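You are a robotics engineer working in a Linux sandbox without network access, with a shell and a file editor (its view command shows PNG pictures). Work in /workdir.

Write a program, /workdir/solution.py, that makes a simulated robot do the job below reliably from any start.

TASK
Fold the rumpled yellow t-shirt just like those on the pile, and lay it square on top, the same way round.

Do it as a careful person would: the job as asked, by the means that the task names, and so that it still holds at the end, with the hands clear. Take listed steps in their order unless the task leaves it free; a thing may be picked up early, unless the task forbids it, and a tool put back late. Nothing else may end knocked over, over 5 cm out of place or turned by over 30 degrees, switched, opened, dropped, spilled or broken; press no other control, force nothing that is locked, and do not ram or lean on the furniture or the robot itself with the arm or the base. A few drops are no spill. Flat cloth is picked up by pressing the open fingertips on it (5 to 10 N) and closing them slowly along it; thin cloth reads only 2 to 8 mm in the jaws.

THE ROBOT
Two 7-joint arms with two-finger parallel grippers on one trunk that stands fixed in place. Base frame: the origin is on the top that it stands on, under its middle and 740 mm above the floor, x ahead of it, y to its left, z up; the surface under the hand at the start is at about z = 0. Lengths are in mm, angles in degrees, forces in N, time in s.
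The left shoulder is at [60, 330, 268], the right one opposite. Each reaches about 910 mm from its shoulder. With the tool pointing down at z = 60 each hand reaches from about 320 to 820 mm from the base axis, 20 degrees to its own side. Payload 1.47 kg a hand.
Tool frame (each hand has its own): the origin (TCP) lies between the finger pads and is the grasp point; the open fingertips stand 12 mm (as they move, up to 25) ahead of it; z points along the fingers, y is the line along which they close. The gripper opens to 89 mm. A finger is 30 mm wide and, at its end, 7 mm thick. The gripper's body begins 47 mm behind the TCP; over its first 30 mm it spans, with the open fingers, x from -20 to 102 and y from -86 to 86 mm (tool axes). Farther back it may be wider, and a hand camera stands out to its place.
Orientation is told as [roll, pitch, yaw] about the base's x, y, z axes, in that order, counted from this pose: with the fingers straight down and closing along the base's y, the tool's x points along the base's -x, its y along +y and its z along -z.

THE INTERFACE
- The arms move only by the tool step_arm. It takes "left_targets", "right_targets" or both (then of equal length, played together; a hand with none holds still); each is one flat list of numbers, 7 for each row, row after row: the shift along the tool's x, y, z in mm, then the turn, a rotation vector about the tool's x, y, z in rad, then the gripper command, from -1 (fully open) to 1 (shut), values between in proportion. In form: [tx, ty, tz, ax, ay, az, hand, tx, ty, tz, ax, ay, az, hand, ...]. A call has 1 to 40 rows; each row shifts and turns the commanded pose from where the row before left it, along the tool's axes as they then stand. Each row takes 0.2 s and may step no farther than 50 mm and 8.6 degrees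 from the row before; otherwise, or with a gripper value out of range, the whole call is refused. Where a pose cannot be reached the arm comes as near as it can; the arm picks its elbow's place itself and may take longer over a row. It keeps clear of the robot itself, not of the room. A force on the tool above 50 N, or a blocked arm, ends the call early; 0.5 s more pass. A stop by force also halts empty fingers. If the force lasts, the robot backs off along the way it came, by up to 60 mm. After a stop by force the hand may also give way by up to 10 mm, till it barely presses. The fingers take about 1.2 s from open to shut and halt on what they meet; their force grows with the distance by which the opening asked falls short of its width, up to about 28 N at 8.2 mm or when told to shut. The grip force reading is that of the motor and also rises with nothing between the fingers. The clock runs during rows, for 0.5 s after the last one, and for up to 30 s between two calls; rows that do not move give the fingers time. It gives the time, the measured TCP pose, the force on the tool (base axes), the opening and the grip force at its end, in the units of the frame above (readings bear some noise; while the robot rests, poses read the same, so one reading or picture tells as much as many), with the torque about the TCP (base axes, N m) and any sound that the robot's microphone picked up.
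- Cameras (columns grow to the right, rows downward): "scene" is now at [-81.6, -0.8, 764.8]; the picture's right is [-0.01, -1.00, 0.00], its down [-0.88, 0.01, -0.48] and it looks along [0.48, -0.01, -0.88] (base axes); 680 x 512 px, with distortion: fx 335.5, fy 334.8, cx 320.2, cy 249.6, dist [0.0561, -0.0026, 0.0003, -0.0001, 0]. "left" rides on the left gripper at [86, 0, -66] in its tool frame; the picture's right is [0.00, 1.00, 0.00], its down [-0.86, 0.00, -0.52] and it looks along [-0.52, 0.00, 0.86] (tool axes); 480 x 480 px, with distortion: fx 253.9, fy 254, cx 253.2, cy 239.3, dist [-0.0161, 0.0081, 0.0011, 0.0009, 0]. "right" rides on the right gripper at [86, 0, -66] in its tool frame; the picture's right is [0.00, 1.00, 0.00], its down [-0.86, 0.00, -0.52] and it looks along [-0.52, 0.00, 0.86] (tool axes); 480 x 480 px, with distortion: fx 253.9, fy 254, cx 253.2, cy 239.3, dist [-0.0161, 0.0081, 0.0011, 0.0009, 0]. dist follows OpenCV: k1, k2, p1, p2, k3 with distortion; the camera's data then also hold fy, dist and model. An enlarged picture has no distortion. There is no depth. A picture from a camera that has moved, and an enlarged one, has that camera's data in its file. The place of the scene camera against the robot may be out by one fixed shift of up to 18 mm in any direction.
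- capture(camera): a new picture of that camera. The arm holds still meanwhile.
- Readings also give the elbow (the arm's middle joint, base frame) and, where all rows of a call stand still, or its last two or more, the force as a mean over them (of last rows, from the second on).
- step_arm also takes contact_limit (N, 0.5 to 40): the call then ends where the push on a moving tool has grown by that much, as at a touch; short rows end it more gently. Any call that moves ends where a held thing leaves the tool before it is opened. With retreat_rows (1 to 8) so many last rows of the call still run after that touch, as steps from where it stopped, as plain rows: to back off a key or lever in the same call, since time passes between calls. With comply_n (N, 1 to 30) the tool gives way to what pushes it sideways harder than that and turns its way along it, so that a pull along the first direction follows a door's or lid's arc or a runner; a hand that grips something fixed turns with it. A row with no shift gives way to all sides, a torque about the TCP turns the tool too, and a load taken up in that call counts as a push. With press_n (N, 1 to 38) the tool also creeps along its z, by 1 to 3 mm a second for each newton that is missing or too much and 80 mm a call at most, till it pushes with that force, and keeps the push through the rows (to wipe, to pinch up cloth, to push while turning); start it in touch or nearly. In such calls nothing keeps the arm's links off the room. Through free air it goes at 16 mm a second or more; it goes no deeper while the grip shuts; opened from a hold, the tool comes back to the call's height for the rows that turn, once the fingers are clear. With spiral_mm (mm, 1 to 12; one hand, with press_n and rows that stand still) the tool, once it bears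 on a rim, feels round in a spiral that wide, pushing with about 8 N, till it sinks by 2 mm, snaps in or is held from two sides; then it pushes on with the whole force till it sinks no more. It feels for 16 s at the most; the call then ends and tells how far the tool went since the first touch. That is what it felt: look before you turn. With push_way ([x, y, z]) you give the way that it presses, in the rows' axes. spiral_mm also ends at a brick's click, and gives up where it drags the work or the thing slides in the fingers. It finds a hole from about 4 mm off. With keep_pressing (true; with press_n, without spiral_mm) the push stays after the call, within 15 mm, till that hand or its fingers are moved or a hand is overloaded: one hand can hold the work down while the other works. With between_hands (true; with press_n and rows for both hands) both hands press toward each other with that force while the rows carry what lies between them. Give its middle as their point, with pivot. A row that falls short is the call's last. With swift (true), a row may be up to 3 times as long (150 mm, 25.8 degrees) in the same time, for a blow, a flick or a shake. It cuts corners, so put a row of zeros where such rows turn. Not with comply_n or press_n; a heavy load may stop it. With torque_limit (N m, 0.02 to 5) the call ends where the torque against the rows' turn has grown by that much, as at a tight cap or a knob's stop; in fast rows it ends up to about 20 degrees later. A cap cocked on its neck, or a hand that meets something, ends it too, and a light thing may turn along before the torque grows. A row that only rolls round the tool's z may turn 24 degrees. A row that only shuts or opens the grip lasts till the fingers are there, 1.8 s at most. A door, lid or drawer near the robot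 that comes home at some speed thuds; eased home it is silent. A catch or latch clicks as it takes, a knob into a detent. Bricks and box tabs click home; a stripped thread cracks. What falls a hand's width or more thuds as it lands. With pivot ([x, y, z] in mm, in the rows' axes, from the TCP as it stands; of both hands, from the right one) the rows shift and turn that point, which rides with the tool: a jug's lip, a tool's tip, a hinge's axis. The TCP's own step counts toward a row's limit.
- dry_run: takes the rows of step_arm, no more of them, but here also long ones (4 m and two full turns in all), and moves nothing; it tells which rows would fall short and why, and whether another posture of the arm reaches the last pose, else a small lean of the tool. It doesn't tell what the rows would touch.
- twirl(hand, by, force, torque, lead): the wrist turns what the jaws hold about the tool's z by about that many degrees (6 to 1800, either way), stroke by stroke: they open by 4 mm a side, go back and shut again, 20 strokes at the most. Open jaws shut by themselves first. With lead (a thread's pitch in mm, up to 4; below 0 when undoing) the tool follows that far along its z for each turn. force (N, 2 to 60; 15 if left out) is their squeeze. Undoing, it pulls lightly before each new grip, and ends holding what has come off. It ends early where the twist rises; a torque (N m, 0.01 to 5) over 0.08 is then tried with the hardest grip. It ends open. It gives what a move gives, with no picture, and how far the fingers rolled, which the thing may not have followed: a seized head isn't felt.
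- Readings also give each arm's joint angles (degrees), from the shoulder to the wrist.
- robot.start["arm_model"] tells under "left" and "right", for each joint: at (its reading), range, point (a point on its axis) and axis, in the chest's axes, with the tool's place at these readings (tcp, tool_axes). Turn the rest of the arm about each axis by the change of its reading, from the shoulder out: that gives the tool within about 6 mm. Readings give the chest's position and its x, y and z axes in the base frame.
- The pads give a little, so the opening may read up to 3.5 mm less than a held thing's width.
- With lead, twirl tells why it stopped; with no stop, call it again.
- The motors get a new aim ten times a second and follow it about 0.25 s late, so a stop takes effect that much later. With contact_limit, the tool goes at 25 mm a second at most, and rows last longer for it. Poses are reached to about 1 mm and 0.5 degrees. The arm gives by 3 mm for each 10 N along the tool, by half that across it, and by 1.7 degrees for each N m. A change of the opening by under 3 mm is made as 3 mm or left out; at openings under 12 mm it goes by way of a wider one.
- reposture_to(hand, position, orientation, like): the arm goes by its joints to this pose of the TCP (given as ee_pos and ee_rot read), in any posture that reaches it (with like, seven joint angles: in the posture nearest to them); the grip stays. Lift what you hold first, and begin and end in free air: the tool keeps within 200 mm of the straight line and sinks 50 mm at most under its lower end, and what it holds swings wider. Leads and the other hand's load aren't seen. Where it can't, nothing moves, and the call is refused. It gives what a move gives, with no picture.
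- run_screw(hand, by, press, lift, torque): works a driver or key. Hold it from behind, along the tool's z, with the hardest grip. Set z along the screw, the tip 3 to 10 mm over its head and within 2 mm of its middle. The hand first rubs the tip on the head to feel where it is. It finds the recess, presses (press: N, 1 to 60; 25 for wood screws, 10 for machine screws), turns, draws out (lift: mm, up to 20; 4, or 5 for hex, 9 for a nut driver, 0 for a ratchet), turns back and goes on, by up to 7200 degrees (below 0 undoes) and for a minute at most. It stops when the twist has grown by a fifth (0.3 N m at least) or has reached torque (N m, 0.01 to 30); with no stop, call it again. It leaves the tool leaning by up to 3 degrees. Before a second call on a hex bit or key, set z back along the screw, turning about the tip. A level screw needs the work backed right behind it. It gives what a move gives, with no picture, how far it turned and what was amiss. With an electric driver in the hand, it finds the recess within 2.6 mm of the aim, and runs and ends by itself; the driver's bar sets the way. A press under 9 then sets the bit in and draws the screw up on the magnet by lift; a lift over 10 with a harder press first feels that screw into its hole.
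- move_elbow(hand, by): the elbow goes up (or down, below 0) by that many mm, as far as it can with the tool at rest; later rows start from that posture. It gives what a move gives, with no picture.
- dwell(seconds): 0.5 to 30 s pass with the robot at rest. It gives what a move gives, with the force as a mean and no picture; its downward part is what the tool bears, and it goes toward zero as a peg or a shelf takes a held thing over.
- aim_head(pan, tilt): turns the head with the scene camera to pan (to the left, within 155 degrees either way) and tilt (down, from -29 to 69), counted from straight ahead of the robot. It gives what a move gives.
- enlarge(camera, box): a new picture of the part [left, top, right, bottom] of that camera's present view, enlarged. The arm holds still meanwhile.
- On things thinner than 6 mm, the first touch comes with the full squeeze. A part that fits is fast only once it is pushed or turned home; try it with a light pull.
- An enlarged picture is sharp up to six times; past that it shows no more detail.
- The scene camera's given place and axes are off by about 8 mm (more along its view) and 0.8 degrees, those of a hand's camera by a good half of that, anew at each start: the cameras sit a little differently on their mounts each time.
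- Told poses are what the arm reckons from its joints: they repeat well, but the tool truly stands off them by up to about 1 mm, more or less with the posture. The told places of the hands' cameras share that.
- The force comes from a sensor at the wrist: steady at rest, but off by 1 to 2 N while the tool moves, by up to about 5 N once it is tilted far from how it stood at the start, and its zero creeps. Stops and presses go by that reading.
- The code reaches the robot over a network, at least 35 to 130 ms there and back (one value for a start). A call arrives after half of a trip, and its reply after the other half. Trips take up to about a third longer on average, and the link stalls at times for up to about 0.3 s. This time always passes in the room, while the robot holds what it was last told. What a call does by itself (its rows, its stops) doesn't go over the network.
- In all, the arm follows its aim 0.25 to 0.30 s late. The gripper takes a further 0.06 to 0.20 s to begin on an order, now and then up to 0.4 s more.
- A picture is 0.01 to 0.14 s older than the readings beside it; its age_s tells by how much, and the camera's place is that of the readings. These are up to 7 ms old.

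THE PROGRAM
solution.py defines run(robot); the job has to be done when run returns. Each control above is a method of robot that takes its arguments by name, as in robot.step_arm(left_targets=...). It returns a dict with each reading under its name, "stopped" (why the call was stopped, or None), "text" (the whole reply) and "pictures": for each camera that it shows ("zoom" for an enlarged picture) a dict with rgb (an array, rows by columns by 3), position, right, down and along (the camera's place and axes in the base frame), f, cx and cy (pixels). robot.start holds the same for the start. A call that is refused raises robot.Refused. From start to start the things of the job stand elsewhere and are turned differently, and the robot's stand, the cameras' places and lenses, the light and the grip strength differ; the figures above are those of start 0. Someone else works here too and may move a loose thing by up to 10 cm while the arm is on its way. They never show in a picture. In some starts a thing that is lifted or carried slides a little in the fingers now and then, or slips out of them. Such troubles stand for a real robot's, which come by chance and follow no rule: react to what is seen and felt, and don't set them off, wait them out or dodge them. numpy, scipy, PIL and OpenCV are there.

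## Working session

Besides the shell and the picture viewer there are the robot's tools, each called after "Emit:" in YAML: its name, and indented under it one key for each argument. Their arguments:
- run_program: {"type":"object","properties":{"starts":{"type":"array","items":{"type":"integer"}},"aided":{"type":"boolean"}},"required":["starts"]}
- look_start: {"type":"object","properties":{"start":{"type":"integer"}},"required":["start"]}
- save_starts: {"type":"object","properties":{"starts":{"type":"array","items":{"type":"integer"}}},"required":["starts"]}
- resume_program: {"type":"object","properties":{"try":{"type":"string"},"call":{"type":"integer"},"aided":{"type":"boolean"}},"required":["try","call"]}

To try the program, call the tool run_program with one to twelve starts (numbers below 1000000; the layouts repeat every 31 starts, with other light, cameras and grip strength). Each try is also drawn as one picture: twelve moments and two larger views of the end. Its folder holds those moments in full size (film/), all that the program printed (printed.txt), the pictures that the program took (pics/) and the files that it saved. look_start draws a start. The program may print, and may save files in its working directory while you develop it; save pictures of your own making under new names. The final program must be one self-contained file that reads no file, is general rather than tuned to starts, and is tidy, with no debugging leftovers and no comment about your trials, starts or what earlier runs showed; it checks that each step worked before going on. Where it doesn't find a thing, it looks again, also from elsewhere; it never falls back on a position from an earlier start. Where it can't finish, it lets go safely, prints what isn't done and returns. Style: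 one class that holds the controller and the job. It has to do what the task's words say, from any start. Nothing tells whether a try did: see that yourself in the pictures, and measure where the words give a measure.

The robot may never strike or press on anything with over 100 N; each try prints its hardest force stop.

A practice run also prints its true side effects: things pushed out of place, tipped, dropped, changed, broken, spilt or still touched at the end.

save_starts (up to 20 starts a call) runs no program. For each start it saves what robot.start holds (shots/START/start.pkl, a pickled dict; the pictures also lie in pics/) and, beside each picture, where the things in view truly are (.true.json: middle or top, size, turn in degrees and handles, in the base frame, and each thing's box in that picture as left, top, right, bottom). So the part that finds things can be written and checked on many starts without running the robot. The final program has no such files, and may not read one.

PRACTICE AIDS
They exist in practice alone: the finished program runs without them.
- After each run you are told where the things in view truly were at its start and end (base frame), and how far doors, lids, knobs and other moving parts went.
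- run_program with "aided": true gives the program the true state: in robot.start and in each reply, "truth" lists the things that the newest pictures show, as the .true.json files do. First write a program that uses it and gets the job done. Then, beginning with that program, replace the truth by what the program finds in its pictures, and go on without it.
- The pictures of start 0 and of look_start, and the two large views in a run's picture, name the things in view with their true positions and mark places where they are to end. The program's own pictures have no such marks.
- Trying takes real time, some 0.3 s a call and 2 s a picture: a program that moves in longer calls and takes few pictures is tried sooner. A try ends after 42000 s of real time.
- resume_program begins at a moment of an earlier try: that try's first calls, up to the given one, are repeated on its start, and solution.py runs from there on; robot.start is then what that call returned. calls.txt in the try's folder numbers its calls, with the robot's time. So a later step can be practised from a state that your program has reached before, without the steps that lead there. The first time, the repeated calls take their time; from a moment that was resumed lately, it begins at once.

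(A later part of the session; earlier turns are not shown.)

View /tmp/a.png

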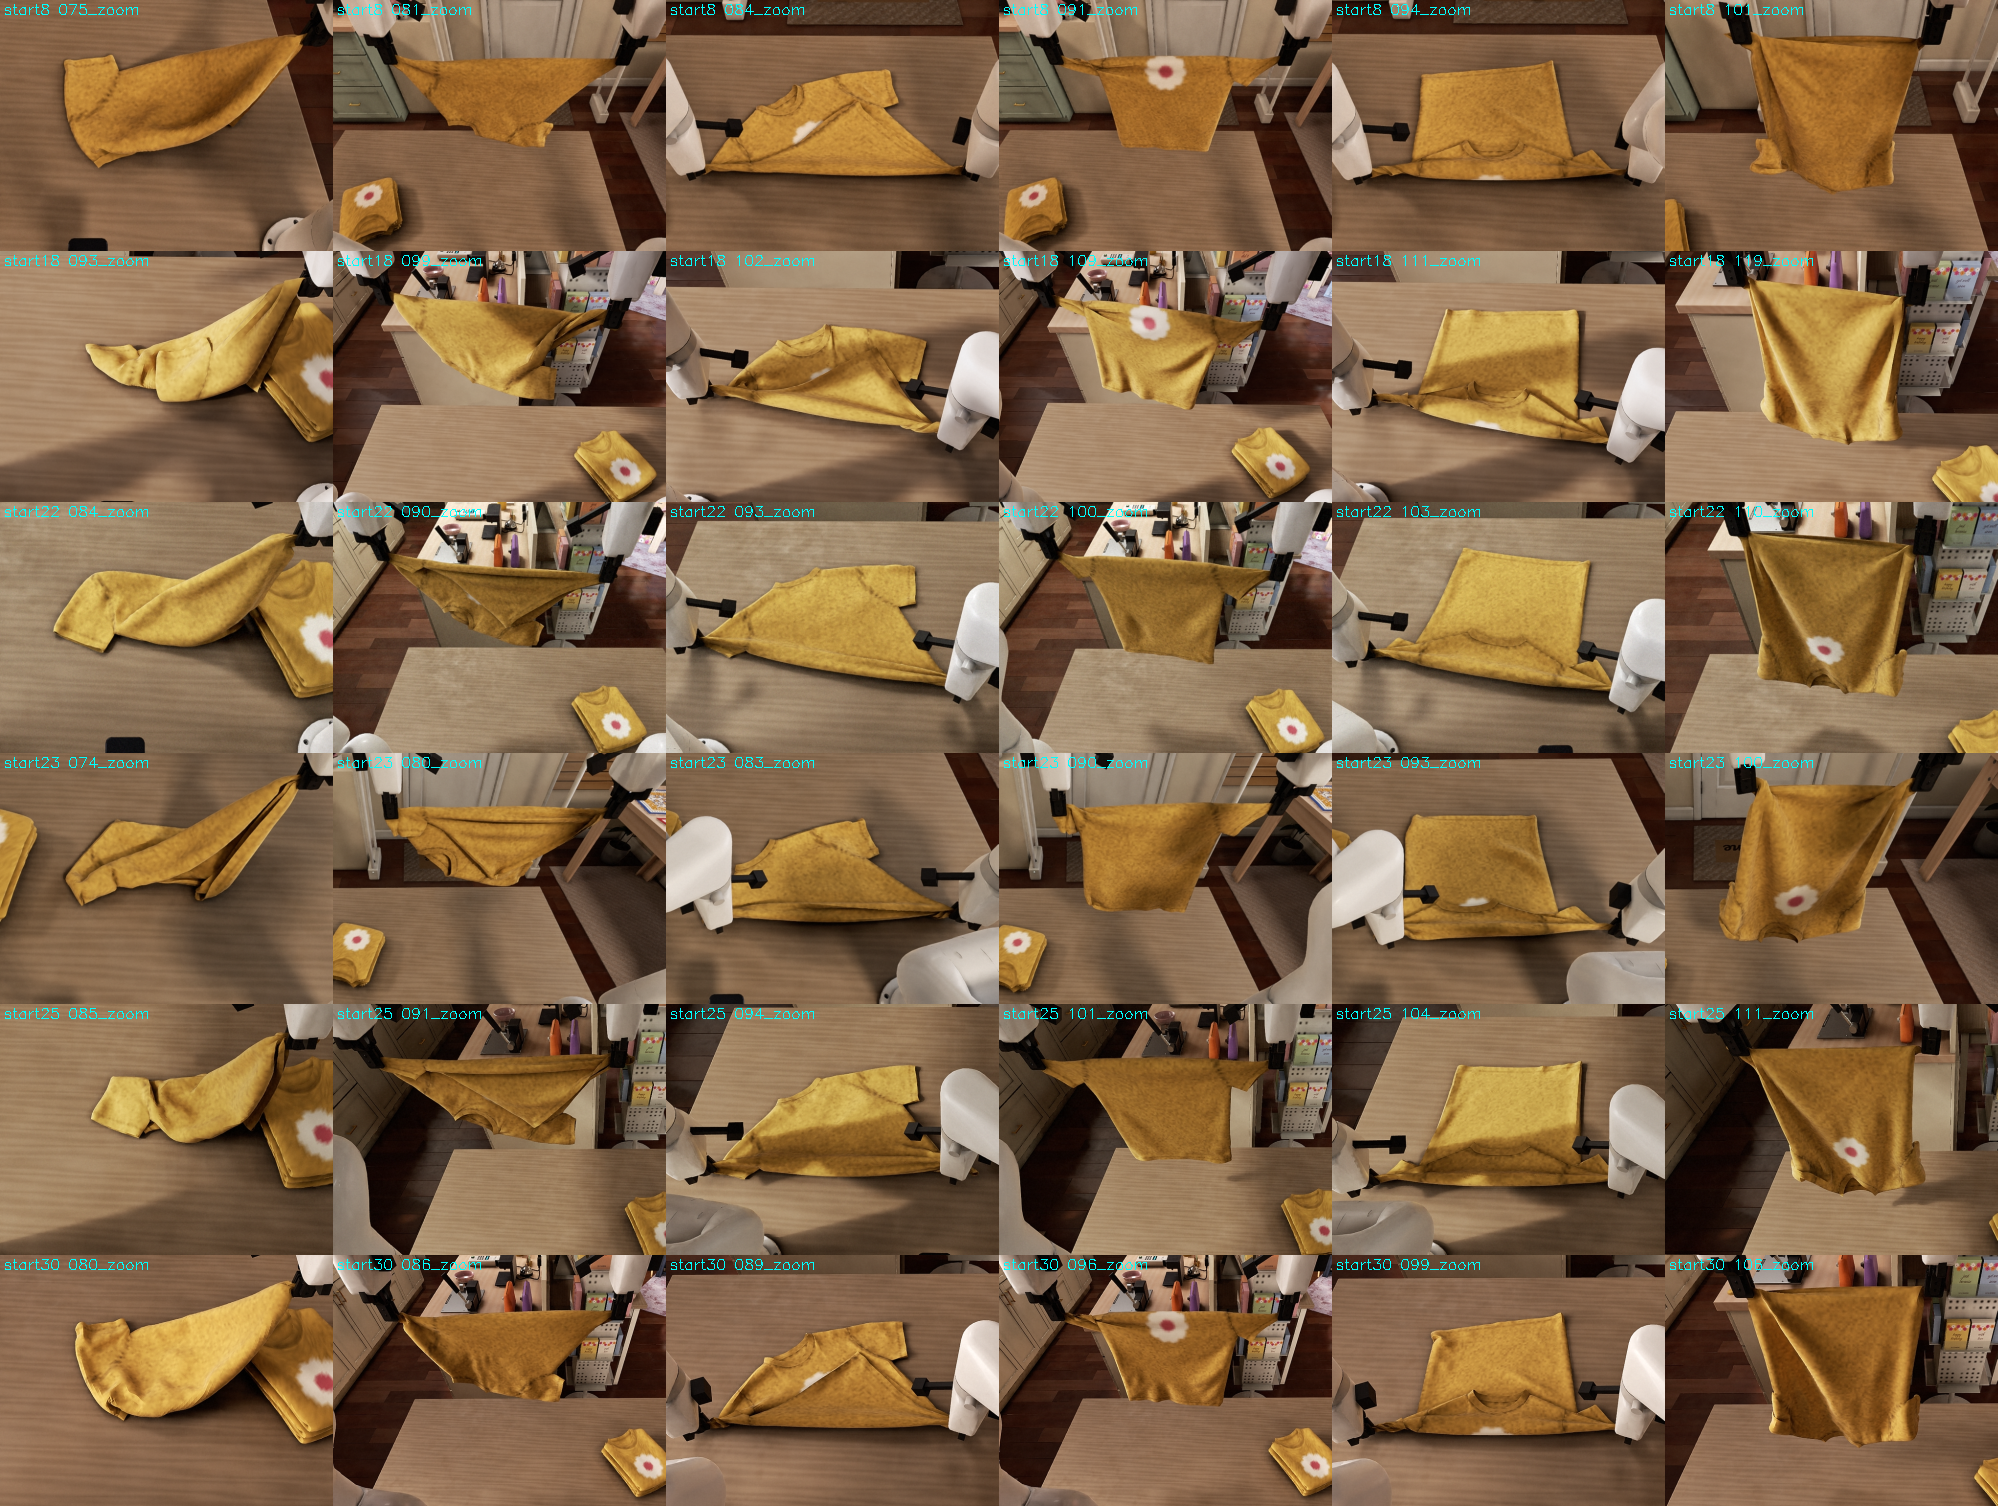

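```bash
cd /workdir/dev; ls -la; wc -l *.py
```

```text
total 280
drwxr-xr-x 2 agent agent  4096 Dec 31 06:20 .
drwxr-xr-x 7 agent agent  4096 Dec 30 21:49 ..
-rw-r--r-- 1 agent agent  2957 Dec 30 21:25 base.py
-rw-r--r-- 1 agent agent   505 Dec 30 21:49 col.py
-rw-r--r-- 1 agent agent 30554 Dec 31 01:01 core.py
-rw-r--r-- 1 agent agent 27893 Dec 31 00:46 core_v1.py
-rw-r--r-- 1 agent agent   367 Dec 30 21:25 e1.py
-rw-r--r-- 1 agent agent  2258 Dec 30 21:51 e2.py
-rw-r--r-- 1 agent agent  1688 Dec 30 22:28 e3.py
-rw-r--r-- 1 agent agent  5069 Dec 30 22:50 e4.py
-rw-r--r-- 1 agent agent   971 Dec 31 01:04 exp.py
-rw-r--r-- 1 agent agent   849 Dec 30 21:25 geo.py
-rw-r--r-- 1 agent agent   272 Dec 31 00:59 half.npy
-rw-r--r-- 1 agent agent 30291 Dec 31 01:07 job.py
-rw-r--r-- 1 agent agent 30291 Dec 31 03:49 job_v1.py
-rw-r--r-- 1 agent agent  1946 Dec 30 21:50 kin.py
-rw-r--r-- 1 agent agent  7082 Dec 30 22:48 layouts.pkl
-rw-r--r-- 1 agent agent   778 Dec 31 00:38 ld.py
-rw-r--r-- 1 agent agent  1544 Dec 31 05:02 log.py
-rw-r--r-- 1 agent agent   634 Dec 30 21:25 maps.py
-rw-r--r-- 1 agent agent  1235 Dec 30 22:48 mklay.py
-rw-r--r-- 1 agent agent  1162 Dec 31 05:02 mkres.py
-rw-r--r-- 1 agent agent 12039 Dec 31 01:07 mock.py
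-rw-r--r-- 1 agent agent  1633 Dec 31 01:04 mock2.py
-rw-r--r-- 1 agent agent   705 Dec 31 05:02 mockres.py
-rw-r--r-- 1 agent agent   753 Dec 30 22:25 mont.py
-rw-r--r-- 1 agent agent  1727 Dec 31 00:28 p1.py
-rw-r--r-- 1 agent agent   378 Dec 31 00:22 pics.py
-rw-r--r-- 1 agent agent   384 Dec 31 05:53 show.py
-rw-r--r-- 1 agent agent  1141 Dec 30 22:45 t1.py
-rw-r--r-- 1 agent agent   953 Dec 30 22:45 t2.py
-rw-r--r-- 1 agent agent   939 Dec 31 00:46 t3.py
-rw-r--r-- 1 agent agent  1789 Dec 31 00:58 t4.py
-rw-r--r-- 1 agent agent  1241 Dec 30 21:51 vis.py
-rw-r--r-- 1 agent agent  1848 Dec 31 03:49 x1.py
-rw-r--r-- 1 agent agent  4825 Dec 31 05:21 x2.py
-rw-r--r-- 1 agent agent  3171 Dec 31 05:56 x3.py
    62 base.py
    10 col.py
   581 core.py
   529 core_v1.py
    13 e1.py
    46 e2.py
    30 e3.py
    86 e4.py
    18 exp.py
    21 geo.py
   535 job.py
   535 job_v1.py
    44 kin.py
    14 ld.py
    29 log.py
    13 maps.py
    20 mklay.py
    22 mkres.py
   181 mock.py
    26 mock2.py
    10 mockres.py
    15 mont.py
    35 p1.py
    10 pics.py
     5 show.py
    18 t1.py
    18 t2.py
    16 t3.py
    25 t4.py
    25 vis.py
    32 x1.py
    78 x2.py
    51 x3.py
  3153 total
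```

```bash
cd /workdir/dev; cat core.py
```

```text
"""Spread out a rumpled t-shirt, fold it like those on the pile and lay it on top."""
import itertools

import cv2
import numpy as np
from scipy import ndimage, optimize
from scipy.spatial.transform import Rotation

HANDS = ("left", "right")
OTHER = {"left": "right", "right": "left"}
SIDE = {"left": 1, "right": -1}
SHOULDER = {"left": np.array([60.0, 330.0]), "right": np.array([60.0, -330.0])}
SHOULDER_Z = 268.0
OPEN = 88.8                 # widest opening of the jaws
TIP = 24.5                  # how far nearly shut fingertips stand ahead of the TCP
TWIST = 150.0               # how far a wrist may be wound either way
CELL = 2.0                  # size of a cell in the plan views of the table
PLAN_CORNER = np.array([-100.0, -800.0])
PLAN_SHAPE = (550, 800)

# The flat shirt, as (from the hem towards the collar, to the left of its middle line).
SHIRT_SIDE = np.array([[0, 159], [258, 160], [255, 200], [338, 253], [392, 138], [427, 62], [440, 50]], float)
SHIRT = np.vstack([SHIRT_SIDE, [[421, 0]], SHIRT_SIDE[::-1] * [1, -1]])
CORNERS = [(kind, SHIRT_SIDE[i] * [1, side], direction * side) for side in (1, -1)
           for kind, i, direction in (("hem", 0, 135), ("sleeve", 3, 73), ("cuff", 2, 153))]
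SHIRT_DROP = 450.0          # how far it hangs under the hands when held by its hem
SIDE_CREASE = 90.0          # from the middle line to the side creases
CROSS_CREASE = 218.0        # from the hem to the last crease

# A folded shirt: its whole size, that of its flat top, and where the daisy is on it.
PILE_SIZE = (229.0, 189.0)
FOLDED_SIZE = (216.0, 175.0)
DAISY_OFFSET = 46.0
PILE_TOP = 55.0
FOLDED_OUTLINE = np.array([[-0.5, -0.5], [0.43, -0.5], [0.5, -0.3], [0.5, 0.3], [0.43, 0.5], [-0.5, 0.5]])


def unit(degrees):
    a = np.radians(degrees)
    return np.stack([np.cos(a), np.sin(a)], -1)


def bearing(v):
    v = np.asarray(v, float)
    return np.degrees(np.arctan2(v[..., 1], v[..., 0]))


def wrap(degrees):
    return (degrees + 180.0) % 360.0 - 180.0


def length(v):
    return np.linalg.norm(v, axis=-1)


def at_height(points, z):
    points = np.asarray(points, float)
    return np.concatenate([points, np.broadcast_to(z, points.shape[:-1])[..., None]], -1)


def placed(points, origin, direction):
    """Points given as (ahead, to the left) in a frame at origin that faces direction."""
    points = np.asarray(points, float)
    return origin + points[..., :1] * unit(direction) + points[..., 1:] * unit(direction + 90)


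def local(points, origin, direction):
    """The reverse of placed."""
    return placed(np.asarray(points, float) - origin, 0, -direction)


def rim_points(polygon, spacing):
    """Evenly spaced points along a clockwise polygon, and the outward direction at each."""
    sides = np.roll(polygon, -1, 0) - polygon
    ends = np.cumsum(length(sides))
    way = np.arange(spacing / 2, ends[-1], spacing)
    side = np.searchsorted(ends, way)
    return polygon[side] + sides[side] * (1 - (ends[side] - way) / length(sides)[side])[:, None], bearing(sides)[side] + 90


class GiveUp(Exception):
    """The job cannot go on."""


class Lost(Exception):
    """A step did not work; the shirt has to be taken up afresh."""


class ShirtFolder:
    def __init__(self, robot):
        self.robot = robot
        self.reading = robot.start
        self.pose = {}
        self.command = {}
        self.camera_error = np.zeros(6)
        self.scene = robot.start["pictures"]["scene"]
        cells = np.stack(np.indices(PLAN_SHAPE), -1)
        self.grid = PLAN_CORNER + CELL * cells
        self.table = None
        self.pile = None
        self.outward = {}
        self.room = self.clear = None
        self.ease, self.aloft = {}, {}
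        self.stage = None
        self.wood = None

    def note(self, *words):
        pass

    # ------------------------------------------------------------------ arms
    # A pose is [x, y, z, heading, lean x, lean y, opening]. The heading is the
    # side that the hand's camera is on, the jaws close across it, and the lean
    # is how far the fingers point away from straight down.

    @staticmethod
    def reach_lean(hand, poses):
        """The lean along the arm that has to be added so that the wrist is neither too far nor too near."""
        offset = poses[..., :2] - SHOULDER[hand]
        radius = length(offset)
        along = offset / radius[..., None]
        angles = np.arange(-60.0, 80.0, 0.25)
        sine, cosine = np.sin(np.radians(angles)), np.cos(np.radians(angles))
        out = radius[..., None] - 247 * sine - 76 * cosine
        wrist = np.hypot(out, poses[..., 2:3] - SHOULDER_Z + 247 * cosine - 76 * sine)
        least = angles[np.argmin(np.maximum(wrist, 628), -1)]
        most = np.clip(np.minimum(0.45 * (radius - 190), 0.28 * (radius - 190)), -35, 90)
        asked = (poses[..., 4:6] * along).sum(-1)
        return along * (np.clip(asked, least, most) - asked)[..., None]

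    def attitude(self, hand, poses):
        lean = np.radians(poses[:, 4:6] + self.reach_lean(hand, poses))
        tilt = Rotation.from_rotvec(np.c_[lean[:, 1], -lean[:, 0], np.zeros(len(lean))])
        return tilt * Rotation.from_euler("z", poses[:, 3], degrees=True) * Rotation.from_euler("x", np.pi)

    def measured(self, hand):
        turn = Rotation.from_euler("xyz", self.reading[hand + "_ee_rot"], degrees=True)
        return np.array(self.reading[hand + "_ee_pos"], float), turn * Rotation.from_euler("y", np.pi)

    def adopt(self, hand):
        """Take the measured pose for the commanded one."""
        position, turn = self.measured(hand)
        fingers = turn.apply([0, 0, 1])
        lean = unit(bearing(fingers)) * np.degrees(np.arccos(np.clip(-fingers[2], -1, 1)))
        upright = Rotation.from_rotvec(np.radians([-lean[1], lean[0], 0])) * turn
        arm = bearing(position[:2] - SHOULDER[hand])
        guess = self.pose[hand][3] if hand in self.pose else arm + SIDE[hand] * self.reading[hand + "_joint angles"][6]
        heading = guess + wrap(bearing(upright.apply([1, 0, 0])) - guess)
        last = self.pose.get(hand, np.r_[position, heading, lean, OPEN])
        added = self.reach_lean(hand, np.r_[position, last[3:]])
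        self.pose[hand] = np.r_[position, heading, lean - added, last[6]]
        self.command[hand] = position, turn

    def goal(self, hand, xy=None, z=None, heading=None, lean=None, opening=None, start=None):
        """The hand's present pose (or start) with some parts changed."""
        pose = np.array(self.pose[hand] if start is None else start)
        for part, value in ((np.s_[:2], xy), (2, z), (3, heading), (np.s_[4:6], lean), (6, opening)):
            if value is not None:
                pose[part] = value
        return pose

    def sample(self, paths, steps):
        """Cut paths of equally many poses into rows that step no farther than allowed."""
        rows = {hand: [] for hand in paths}
        for leg, step in enumerate(np.broadcast_to(steps, len(next(iter(paths.values()))))):
            turn = np.radians(min(8.2 * max(step, 46) / 46, 24))
            share = np.linspace(0, 1, 41)[:, None]
            ends = {hand: (path[leg - 1] if leg else self.pose[hand], path[leg]) for hand, path in paths.items()}
            cost = np.full(40, 1e-6)
            for hand, (a, b) in ends.items():
                poses = a + share * (b - a)
                turns = self.attitude(hand, poses)
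                cost = np.maximum(cost, length(np.diff(poses[:, :3], axis=0)) / step)
                cost = np.maximum(cost, (turns[:-1].inv() * turns[1:]).magnitude() / turn)
            total = np.r_[0, np.cumsum(cost)]
            count = int(np.ceil(total[-1] - 1e-3)) or 1
            share = np.interp(np.arange(1, count + 1) / count * total[-1], total, share[:, 0])[:, None]
            for hand, (a, b) in ends.items():
                rows[hand].extend(a + share * (b - a))
        return {hand: np.array(poses) for hand, poses in rows.items()}

    def targets(self, hand, poses):
        position, turn = self.command[hand]
        turns = Rotation.concatenate([turn, self.attitude(hand, poses)])
        back = turns[:-1].inv()
        shifts = back.apply(np.diff(np.vstack([position, poses[:, :3]]), axis=0))
        grip = np.clip(1 - 2 * poses[:, 6] / OPEN, -1, 1)
        return np.c_[shifts, (back * turns[1:]).as_rotvec(), grip].ravel().tolist()

    def move(self, paths, steps=46, **options):
        """Move the hands through their poses, together. Returns why the move stopped, or None.

        The steps are the length of a row, for all legs of the paths or for each.
        """
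        rows = self.sample({hand: np.atleast_2d(path) for hand, path in paths.items()}, steps)
        if np.max(steps) > 46:
            options["swift"] = True
        for first in range(0, len(next(iter(rows.values()))), 40):
            part = {hand: poses[first:first + 40] for hand, poses in rows.items()}
            self.reading = self.robot.step_arm(
                **{hand + "_targets": self.targets(hand, poses) for hand, poses in part.items()}, **options)
            stopped = self.reading["stopped"]
            self.miss = {}
            for hand, poses in part.items():
                self.pose[hand] = poses[-1].copy()
                self.command[hand] = poses[-1, :3].copy(), self.attitude(hand, poses[-1:])[0]
                position, turn = self.measured(hand)
                self.miss[hand] = length(position - poses[-1, :3])
                twist = np.degrees((turn.inv() * self.command[hand][1]).magnitude())
                pushed = length(self.force(hand)) > 4
                if stopped or "press_n" in options or self.miss[hand] > (12 if pushed else 2) or twist > 3:
                    self.adopt(hand)
            self.note("move", part, options)
            if stopped:
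                return stopped
        return None

    def travel(self, paths, steps=46):
        """A move that has to arrive."""
        ends = {hand: np.atleast_2d(path)[-1] for hand, path in paths.items()}
        stopped = self.move(paths, steps)
        if stopped or any(length(self.measured(hand)[0] - end[:3]) > 15 for hand, end in ends.items()):
            raise Lost(stopped or "a hand did not get to its place")

    def force(self, hand):
        return np.array(self.reading[hand + "_wrist_force"], float)

    def holds(self, hand):
        return self.pose[hand][6] < 1 and self.reading[hand + "_gripper_width"] > 0.7

    def parked(self, hand):
        return np.array([370, 340 * SIDE[hand], 330, 0, 0, 0, 50.0])

    def set_posture(self, hand):
        """Bring the arm to its parking place with the elbow up and the wrist unwound."""
        try:
            self.reading = self.robot.reposture_to(hand=hand, position=self.parked(hand)[:3].tolist(),
                                                   orientation=[0, 0, 180], like=[0, -31, 0, 129, 0, 82, 0])
        except self.robot.Refused as refusal:
            self.note("refused", refusal)
            self.adopt(hand)
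            self.move({hand: self.parked(hand)})
        else:
            self.pose[hand] = self.goal(hand, opening=self.reading[hand + "_gripper_width"], start=self.parked(hand))
            self.adopt(hand)

    @staticmethod
    def twist(hand, pose):
        """How far the wrist is wound from its middle."""
        return pose[3] - bearing(pose[:2] - SHOULDER[hand])

    # --------------------------------------------------------------- cameras

    def project(self, picture, points, error=None):
        """Where points of the base frame show in a picture of the scene camera."""
        error = self.camera_error if error is None else error
        axes = np.array([picture["right"], picture["down"], picture["along"]], float)
        axes = axes @ Rotation.from_rotvec(error[3:]).as_matrix().T
        seen = (np.asarray(points, float) - picture["position"] - error[:3]) @ axes.T
        depth = np.maximum(seen[..., 2], 1.0)
        x, y = np.clip(seen[..., 0] / depth, -1.8, 1.8), np.clip(seen[..., 1] / depth, -1.8, 1.8)
        if picture.get("dist") is not None:
            k1, k2, p1, p2, k3 = picture["dist"]
            r = x * x + y * y
            gain = 1 + r * (k1 + r * (k2 + r * k3))
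            x, y = (x * gain + 2 * p1 * x * y + p2 * (r + 2 * x * x),
                    y * gain + 2 * p2 * x * y + p1 * (r + 2 * y * y))
        return np.stack([picture["f"] * x + picture["cx"], picture.get("fy", picture["f"]) * y + picture["cy"]], -1)

    def resample(self, picture, points):
        pixels = self.project(picture, points).astype(np.float32)
        return cv2.remap(picture["rgb"], pixels[..., 0], pixels[..., 1], cv2.INTER_LINEAR)

    def capture(self):
        self.scene = self.robot.capture(camera="scene")["pictures"]["scene"]
        return self.scene

    def zoom(self, points):
        """An enlarged picture that takes in these points."""
        pixels = self.project(self.scene, points).reshape(-1, 2)
        size = np.array(self.scene["rgb"].shape[1::-1])
        low = np.clip(pixels.min(0), 0, size - 60)
        high = np.clip(pixels.max(0), low + 60, size)
        picture = self.robot.enlarge(camera="scene", box=np.r_[low, high].astype(int).tolist())["pictures"]["zoom"]
        self.note("zoom")
        return picture

    def plan_view(self, picture, z=4.0):
        """The picture laid out on the level at height z; rows run along x, columns along y."""
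        return self.resample(picture, at_height(self.grid, z))

    def shadow(self, points, z):
        """Where the scene camera sees points against the level at height z."""
        eye = np.asarray(self.scene["position"]) + self.camera_error[:3]
        points = np.asarray(points, float)
        return eye[:2] + (points[..., :2] - eye[:2]) * (eye[2] - z) / (eye[2] - points[..., 2:3])

    @staticmethod
    def lookup(plan, points):
        cells = (np.asarray(points, float) - PLAN_CORNER) / CELL
        return ndimage.map_coordinates(plan, cells.reshape(-1, 2).T, output=float, order=1,
                                       mode="nearest").reshape(cells.shape[:-1])

    @staticmethod
    def fill(polygon):
        mask = np.zeros(PLAN_SHAPE, np.uint8)
        cells = (np.asarray(polygon) - PLAN_CORNER)[:, ::-1] / CELL
        return cv2.fillPoly(mask, [np.round(cells * 16).astype(np.int32)], 1, shift=4) > 0

    @staticmethod
    def hull(points):
        return cv2.convexHull(np.asarray(points, np.float32))[:, 0].astype(float)

    @staticmethod
    def inside_by(mask):
        """Distance to the edge of a mask, positive inside."""
        inside, outside = (cv2.distanceTransform(m.astype(np.uint8), cv2.DIST_L2, 5) for m in (mask, ~mask))
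        return np.clip(CELL * (inside - outside) - np.where(mask, 0.5, -0.5) * CELL, -2000, 2000)

    @staticmethod
    def largest(mask):
        labels, count = ndimage.label(mask)
        return labels == 1 + np.argmax(np.bincount(labels.ravel(), minlength=2)[1:]) if count else mask

    def find_fingertips(self, hand, picture):
< truncated lines 325-332 >
....maximum(np.abs(u) - 15, v) + 0.5, 0, 1).astype(np.float32)
        match = cv2.matchTemplate(light, finger, cv2.TM_CCOEFF_NORMED)
        row, column = np.unravel_index(np.argmax(match), match.shape)
        self.note("fingertip", hand, match.max(), row + 24 - 75, column + 26 - 75)
        if match.max() < 0.75:
            return None
        return position + TIP * frame[:, 2], self.project(picture, points[row + 24, column + 26])

    def calibrate(self):
        """Show the fingertips to the scene camera and correct its place and aim by them."""
        sights = []
        for x, y, z in ((420, 230, 150), (325, 125, 140), (430, 90, 130)):
            poses = {}
            for hand in HANDS:
                position = np.array([x, y * SIDE[hand], z], float)
                ray = position - self.scene["position"]
                ray /= length(ray)
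                inward = np.r_[unit(-70 * SIDE[hand]), 0.0]
                fingers = inward - ray * (inward @ ray)
                fingers /= length(fingers)
                lean = unit(bearing(fingers)) * np.degrees(np.arccos(-fingers[2]))
                upright = Rotation.from_rotvec(np.radians([-lean[1], lean[0], 0]))
                heading = wrap(2 * bearing(upright.apply(np.cross(ray, fingers)))) / 2
                poses[hand] = np.r_[position, heading, lean, 0]
            self.move(poses, 110)
            picture = self.zoom([poses[hand][:3] + [d, d, 0] for hand in HANDS for d in (-90, 90)])
            sights += [(picture, *sight) for hand in HANDS if (sight := self.find_fingertips(hand, picture))]
        if len(sights) < 2:
            raise GiveUp("the scene camera does not show the fingertips")
        spread = np.r_[10, 10, 12, np.radians([0.6, 0.6, 0.6])]

        def misfit(scaled):
            errors = [(self.project(picture, tip, scaled * spread) - pixel) * 800 / picture["f"]
                      for picture, tip, pixel in sights]
            return np.r_[np.ravel(errors), scaled]

        fit = optimize.least_squares(misfit, np.zeros(6), loss="soft_l1", f_scale=2)
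        self.camera_error = fit.x * spread
        self.note("calibration", np.round(fit.fun, 1), np.round(self.camera_error, 3))

    # ---------------------------------------------------------------- seeing

    @staticmethod
    def hues(rgb):
        """How much redder than green and how much greener than blue each pixel is, and its brightness."""
        light = np.log(cv2.GaussianBlur(rgb.astype(np.float32), (0, 0), 0.7) + 4)
        return light[..., 0] - light[..., 1], light[..., 1] - light[..., 2], light.max(-1)

    def colours(self, rgb):
        """Masks of the yellow cloth and of the daisy's white petals and red middle."""
        red, green, light = self.hues(rgb)
        wood_red, wood_green, wood_light = self.wood
        glare = np.maximum(light - 5.42, 0)
        red, green, light = red - wood_red, green - wood_green, light - wood_light
        yellow = (green - 0.5 * red > np.maximum(0.2 - 0.27 * light, 0.08) - glare) & (light > -1.7)
        white = (red + green < -0.3 * (wood_red + wood_green)) & (light > -0.6)
        heart = (red - green > 0.35) & (red > 0.12) & (light > -0.7)
        return yellow, white, heart

    def find_table(self, picture):
        """Learn the table top's colour and find the straight edges where it ends against the darker floor."""
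        red, green, light = self.hues(self.plan_view(picture, 0))
        near = (length(self.grid - [300, 0]) < 260) & (green - 0.5 * red < 0.4) & (red > 0.05) & (light > 3.8)
        self.wood = np.array([np.median(layer[near]) for layer in (red, green, light)])
        red, green, light = (cv2.GaussianBlur(layer - mean, (0, 0), 1.5)
                             for layer, mean in zip((red, green, light), self.wood))
        wood = (np.abs(red - 0.5 * green) < 0.09) & (np.abs(green) < 0.2) & (light > -0.9)
        wood = cv2.morphologyEx(wood.astype(np.uint8), cv2.MORPH_OPEN, np.ones((7, 7), np.uint8))
        floor = (red - 0.5 * green > 0.12) | (light < -1.0)
        rim = (cv2.dilate(wood, np.ones((3, 3), np.uint8)) > wood) & (ndimage.distance_transform_edt(~floor) < 5)
        smooth = cv2.GaussianBlur(wood.astype(np.float32), (0, 0), 3)
        outward = bearing(-np.stack(np.gradient(smooth), -1)[rim])
        points = self.grid[rim] - [250, 0]

        def edge(direction):
            offsets = points[np.abs(wrap(outward - direction)) < 15] @ unit(direction)
            counts = np.convolve(np.bincount((offsets[offsets > 150] / 3).astype(int), minlength=3), [1, 1, 1], "same")
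            return counts.max(), 3 * np.argmax(counts) + 1.5

        turn = max(np.arange(0, 90, 0.5), key=lambda a: sum(edge(a + 90 * k)[0] for k in range(4)))
        self.table = np.full(PLAN_SHAPE, 500.0)
        for direction in turn + 90 * np.arange(4):
            support, offset = edge(direction)
            self.note("edge", direction, support, offset)
            if support * CELL > 120:
                self.table = np.minimum(self.table, offset - (self.grid - [250, 0]) @ unit(direction))
        if self.table.min() == 500:
            raise GiveUp("the table's edges are not in sight")

    def pile_outline(self, pile):
        """The outline of the pile as the scene camera sees it against the level of its top."""
        x, y, direction, height = pile
        corners = placed(FOLDED_OUTLINE * FOLDED_SIZE, np.array([x, y]), direction)
        return self.hull(np.vstack([corners, self.shadow(at_height(corners, 8.0), height)]))

    def find_daisies(self, white, heart):
        labels, _ = ndimage.label(heart & (self.table > 0))
        found = []
        for label in np.flatnonzero(np.bincount(labels.ravel())[1:] * CELL ** 2 > 300) + 1:
            daisy = self.grid[labels == label].mean(0)
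            if self.lookup(white, daisy + 30 * unit(np.arange(0, 360, 10))).mean() > 0.7:
                found.append(daisy)
        return found

    def find_pile(self, picture, height):
        """The pile as [x, y, direction of the collar, height], or None."""
        yellow, white, heart = self.colours(self.plan_view(picture, height))
        best, best_quality = None, 0.45
        for daisy in self.find_daisies(white, heart):
            cloth = cv2.GaussianBlur((yellow | (length(self.grid - daisy) < 56)).astype(np.float32), (0, 0), 1.2)

            def contrast(place, margin):
                outline = self.pile_outline(np.r_[place, height])
                rim, outward = rim_points(outline[::-1], 8)
                across = margin * unit(outward)
                step = self.lookup(cloth, rim - across) - self.lookup(cloth, rim + across)
                return step.mean() - 0.01 * length(placed([-DAISY_OFFSET, 0], place[:2], place[2]) - daisy)

            place = max((np.r_[daisy + DAISY_OFFSET * unit(a), a] for a in range(0, 360, 5)),
                        key=lambda guess: contrast(guess, 9))
            for margin in (7, 4):
                place = optimize.minimize(lambda guess: -contrast(guess, margin), place, method="Nelder-Mead", options={
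                    "initial_simplex": place + np.vstack([np.zeros(3), np.diag([4, 4, 3])]),
                    "xatol": 0.4, "fatol": 0.002}).x
            quality = contrast(place, 10)
            self.note("pile", np.round(place, 1), round(quality, 2), "daisy", daisy.round())
            if quality > best_quality:
                best, best_quality = np.r_[place, height], quality
        return best

    def arm_balls(self, hand, pose):
        """Balls [x, y, z, radius] that roughly fill the arm and hand at a pose, the elbow being up."""
        frame = self.attitude(hand, pose[None])[0].as_matrix()
        jaw = pose[6] / 2
        parts = np.array([[0, jaw, 5, 18], [0, -jaw, 5, 18], [0, jaw / 2 + 28, -45, 28], [0, -jaw / 2 - 28, -45, 28],
                          [0, 0, -80, 42], [0, 0, -130, 44], [0, 0, -185, 46], [0, 0, -247, 52],
                          [88, 0, -70, 24], [60, 0, -110, 16], [-50, 0, -120, 26]], float)
        parts[:, :3] = pose[:3] + parts[:, :3] @ frame.T
        shoulder = np.r_[SHOULDER[hand], SHOULDER_Z]
        along = np.r_[unit(bearing(parts[7, :2] - SHOULDER[hand])), 0]
        wrist = parts[7, :3] - 76 * np.cross(np.cross(frame[:, 2], along), frame[:, 2])
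        span = np.clip(length(wrist - shoulder), 60, 648)
        rise = np.arctan2(wrist[2] - SHOULDER_Z, (wrist - shoulder) @ along)
        rise += np.arccos((298 ** 2 + span ** 2 - 351 ** 2) / (2 * 298 * span))
        elbow = shoulder + 298 * (np.cos(rise) * along + [0, 0, np.sin(rise)])
        links = [np.c_[np.linspace(a, b, 5), np.full(5, radius)] for a, b, radius in
                 ((wrist, elbow, 56), (elbow, shoulder, 66), (shoulder, shoulder * [1, 1, 0], 72))]
        return np.vstack([parts, *links])

    def clearance(self, poses):
        """The least gap between the two arms, and between a hand and the camera's post."""
        left, right = (self.arm_balls(hand, poses.get(hand, self.pose[hand])) for hand in HANDS)
        gap = (length(left[:, None, :3] - right[:, :3]) - left[:, None, 3] - right[:, 3]).min()
        hands = np.vstack([left[:12], right[:12]])
        return min(gap, (length(hands[:, :2] - [20, 0]) - hands[:, 3]).min() - 55)

    def hidden(self, z=4.0):
        """The part of the level at height z that the arms hide from the scene camera."""
        mask = np.zeros(PLAN_SHAPE, np.uint8)
        eye = self.scene["position"][2]
        for hand in HANDS:
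            balls = self.arm_balls(hand, self.pose[hand])
            for ball in balls[balls[:, 2] < eye - 150]:
                centre = self.shadow(ball[:3], z)
                slant = length(ball[:3] - self.scene["position"]) / (eye - ball[2])
                radius = (ball[3] + 6) * (eye - z) / (eye - ball[2]) / CELL
                axes = int(radius * slant), int(radius)
                angle = 90 - bearing(centre - self.scene["position"][:2])
                cv2.ellipse(mask, tuple(int(c) for c in (centre - PLAN_CORNER)[::-1] / CELL), axes, angle, 0, 360, 1, -1)
        return mask > 0

    def pile_shadow(self, z, margin):
        outline = self.shadow(at_height(self.pile_outline(self.pile), self.pile[3]), z)
        return self.inside_by(self.fill(outline)) > -margin

    def see_shirt(self, picture):
        """Masks of the shirt on the table and of what shows of its daisy."""
        yellow, white, heart = self.colours(self.plan_view(picture))
        allowed = (self.table > -40) & ~self.pile_shadow(4.0, 10)
        yellow = cv2.morphologyEx((yellow & allowed).astype(np.uint8), cv2.MORPH_OPEN, np.ones((3, 3), np.uint8)) > 0
        hugged = self.inside_by(self.inside_by(yellow) > -60) > 52
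        daisy = (white | heart) & hugged & allowed & ~self.hidden()
        daisy = cv2.morphologyEx(daisy.astype(np.uint8), cv2.MORPH_OPEN, np.ones((3, 3), np.uint8)) > 0
        cloth = cv2.morphologyEx((yellow | daisy).astype(np.uint8), cv2.MORPH_CLOSE, np.ones((5, 5), np.uint8)) > 0
        cloth = ndimage.binary_fill_holes(self.largest(cloth))
        return cloth, daisy & cloth

    def outline(self, mask):
        contours, _ = cv2.findContours(mask.astype(np.uint8), cv2.RETR_EXTERNAL, cv2.CHAIN_APPROX_NONE)
        return PLAN_CORNER + CELL * max(contours, key=len)[:, 0, ::-1]

    def tips(self, mask, radius=44):
        """Corners that stick out of a mask, as (point, outward direction, angle), sharpest first."""
        reach = int(radius / CELL)
        offsets = np.indices((2 * reach + 1,) * 2) - reach
        disc = (np.hypot(*offsets) <= reach).astype(np.float32)
        layers = [cv2.filter2D(mask.astype(np.float32), -1, disc * k / disc.sum()) for k in (1, *offsets)]
        rim = self.outline(mask)
        share, *pull = (self.lookup(layer, rim) for layer in layers)
        found = []
        for i in np.argsort(share):
            if share[i] < 0.42 and all(length(rim[i] - tip[0]) > 50 for tip in found):
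                found.append((rim[i], bearing([-pull[0][i], -pull[1][i]]), 360 * share[i]))
        return found

    def match_shirt(self, cloth, guesses, crease=None):
        """Lay the flat shirt's outline so that most of it runs along the cloth's edge.

        Past the crease, given as a point and the direction of the unseen side, the outline may
        leave the cloth. Returns [x, y, direction] of the hem's middle and the length matched.
        """
        depth, seen = self.inside_by(cloth), ~self.hidden() & ~self.pile_shadow(4.0, 14)
        rim, outward = rim_points(SHIRT, 12)
        held = np.array([self.pose[hand][:2] for hand in HANDS if self.holds(hand)]).reshape(-1, 2)

        def score(frames):
            origin, direction = frames[..., None, :2], frames[..., None, 2]
            points, across = placed(rim, origin, direction), 6 * unit(outward + direction)
            inner, outer = self.lookup(depth, points - across), self.lookup(depth, points + across)
            off = (inner + outer) / 2
            along = np.clip(1.2 - np.abs(off) / 10, 0, 1) * (inner - outer > 9)
            missing = np.clip(-off / 10 - 0.8, 0, 1) * (0.4 if crease is None else
                                                        1.5 * ((points - crease[0]) @ unit(crease[1]) < -40))
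            astray = length(local(held, origin, direction)[..., None, :] - rim).min(-1)
            return 12 * ((along - missing) * self.lookup(seen, points)).sum(-1) - 2 * np.maximum(astray - 50, 0).sum(-1)

        frames = np.array(guesses, float)
        frames = frames[np.argsort(-score(frames))[:10]]
        nudges = np.indices((3, 3, 3)).reshape(3, -1).T - 1
        for size in (8, 8, 4, 4, 2, 1):
            middles = placed([220, 0], frames[:, :2], frames[:, 2])[:, None] + size * nudges[:, :2]
            directions = frames[:, 2:] + 0.25 * size * nudges[:, 2]
            trials = np.dstack([placed([-220, 0], middles, directions), directions])
            scores = score(trials)
            frames = trials[np.arange(len(frames)), scores.argmax(1)]
        return frames[scores.max(1).argmax()], scores.max()

    def see_hanging(self, a, b):
        """The upright plane through a and b: how far the shirt hangs in it, and whether its daisy shows."""
        along, heights = np.meshgrid(np.arange(-120, length(b[:2] - a[:2]) + 120, 3.0), np.arange(a[2], -150, -3.0))
        points = at_height(a[:2] + along[..., None] * unit(bearing(b - a)), heights)
        picture = self.zoom(points[::10, ::10])
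        yellow, white, heart = self.colours(self.resample(picture, points))
        yellow &= self.lookup(self.pile_shadow(0.0, 12), self.shadow(points, 0.0)) < 0.5
        cloth = self.largest(cv2.morphologyEx(yellow.astype(np.uint8), cv2.MORPH_OPEN, np.ones((3, 3), np.uint8)) > 0)
        if cloth.sum() * 9 < 8000:
            raise Lost("the shirt does not hang from the hands")
        daisy = ndimage.binary_fill_holes(cloth) & (white | heart)
        return a[2] - heights[cloth].min(), daisy.sum() * 9
```

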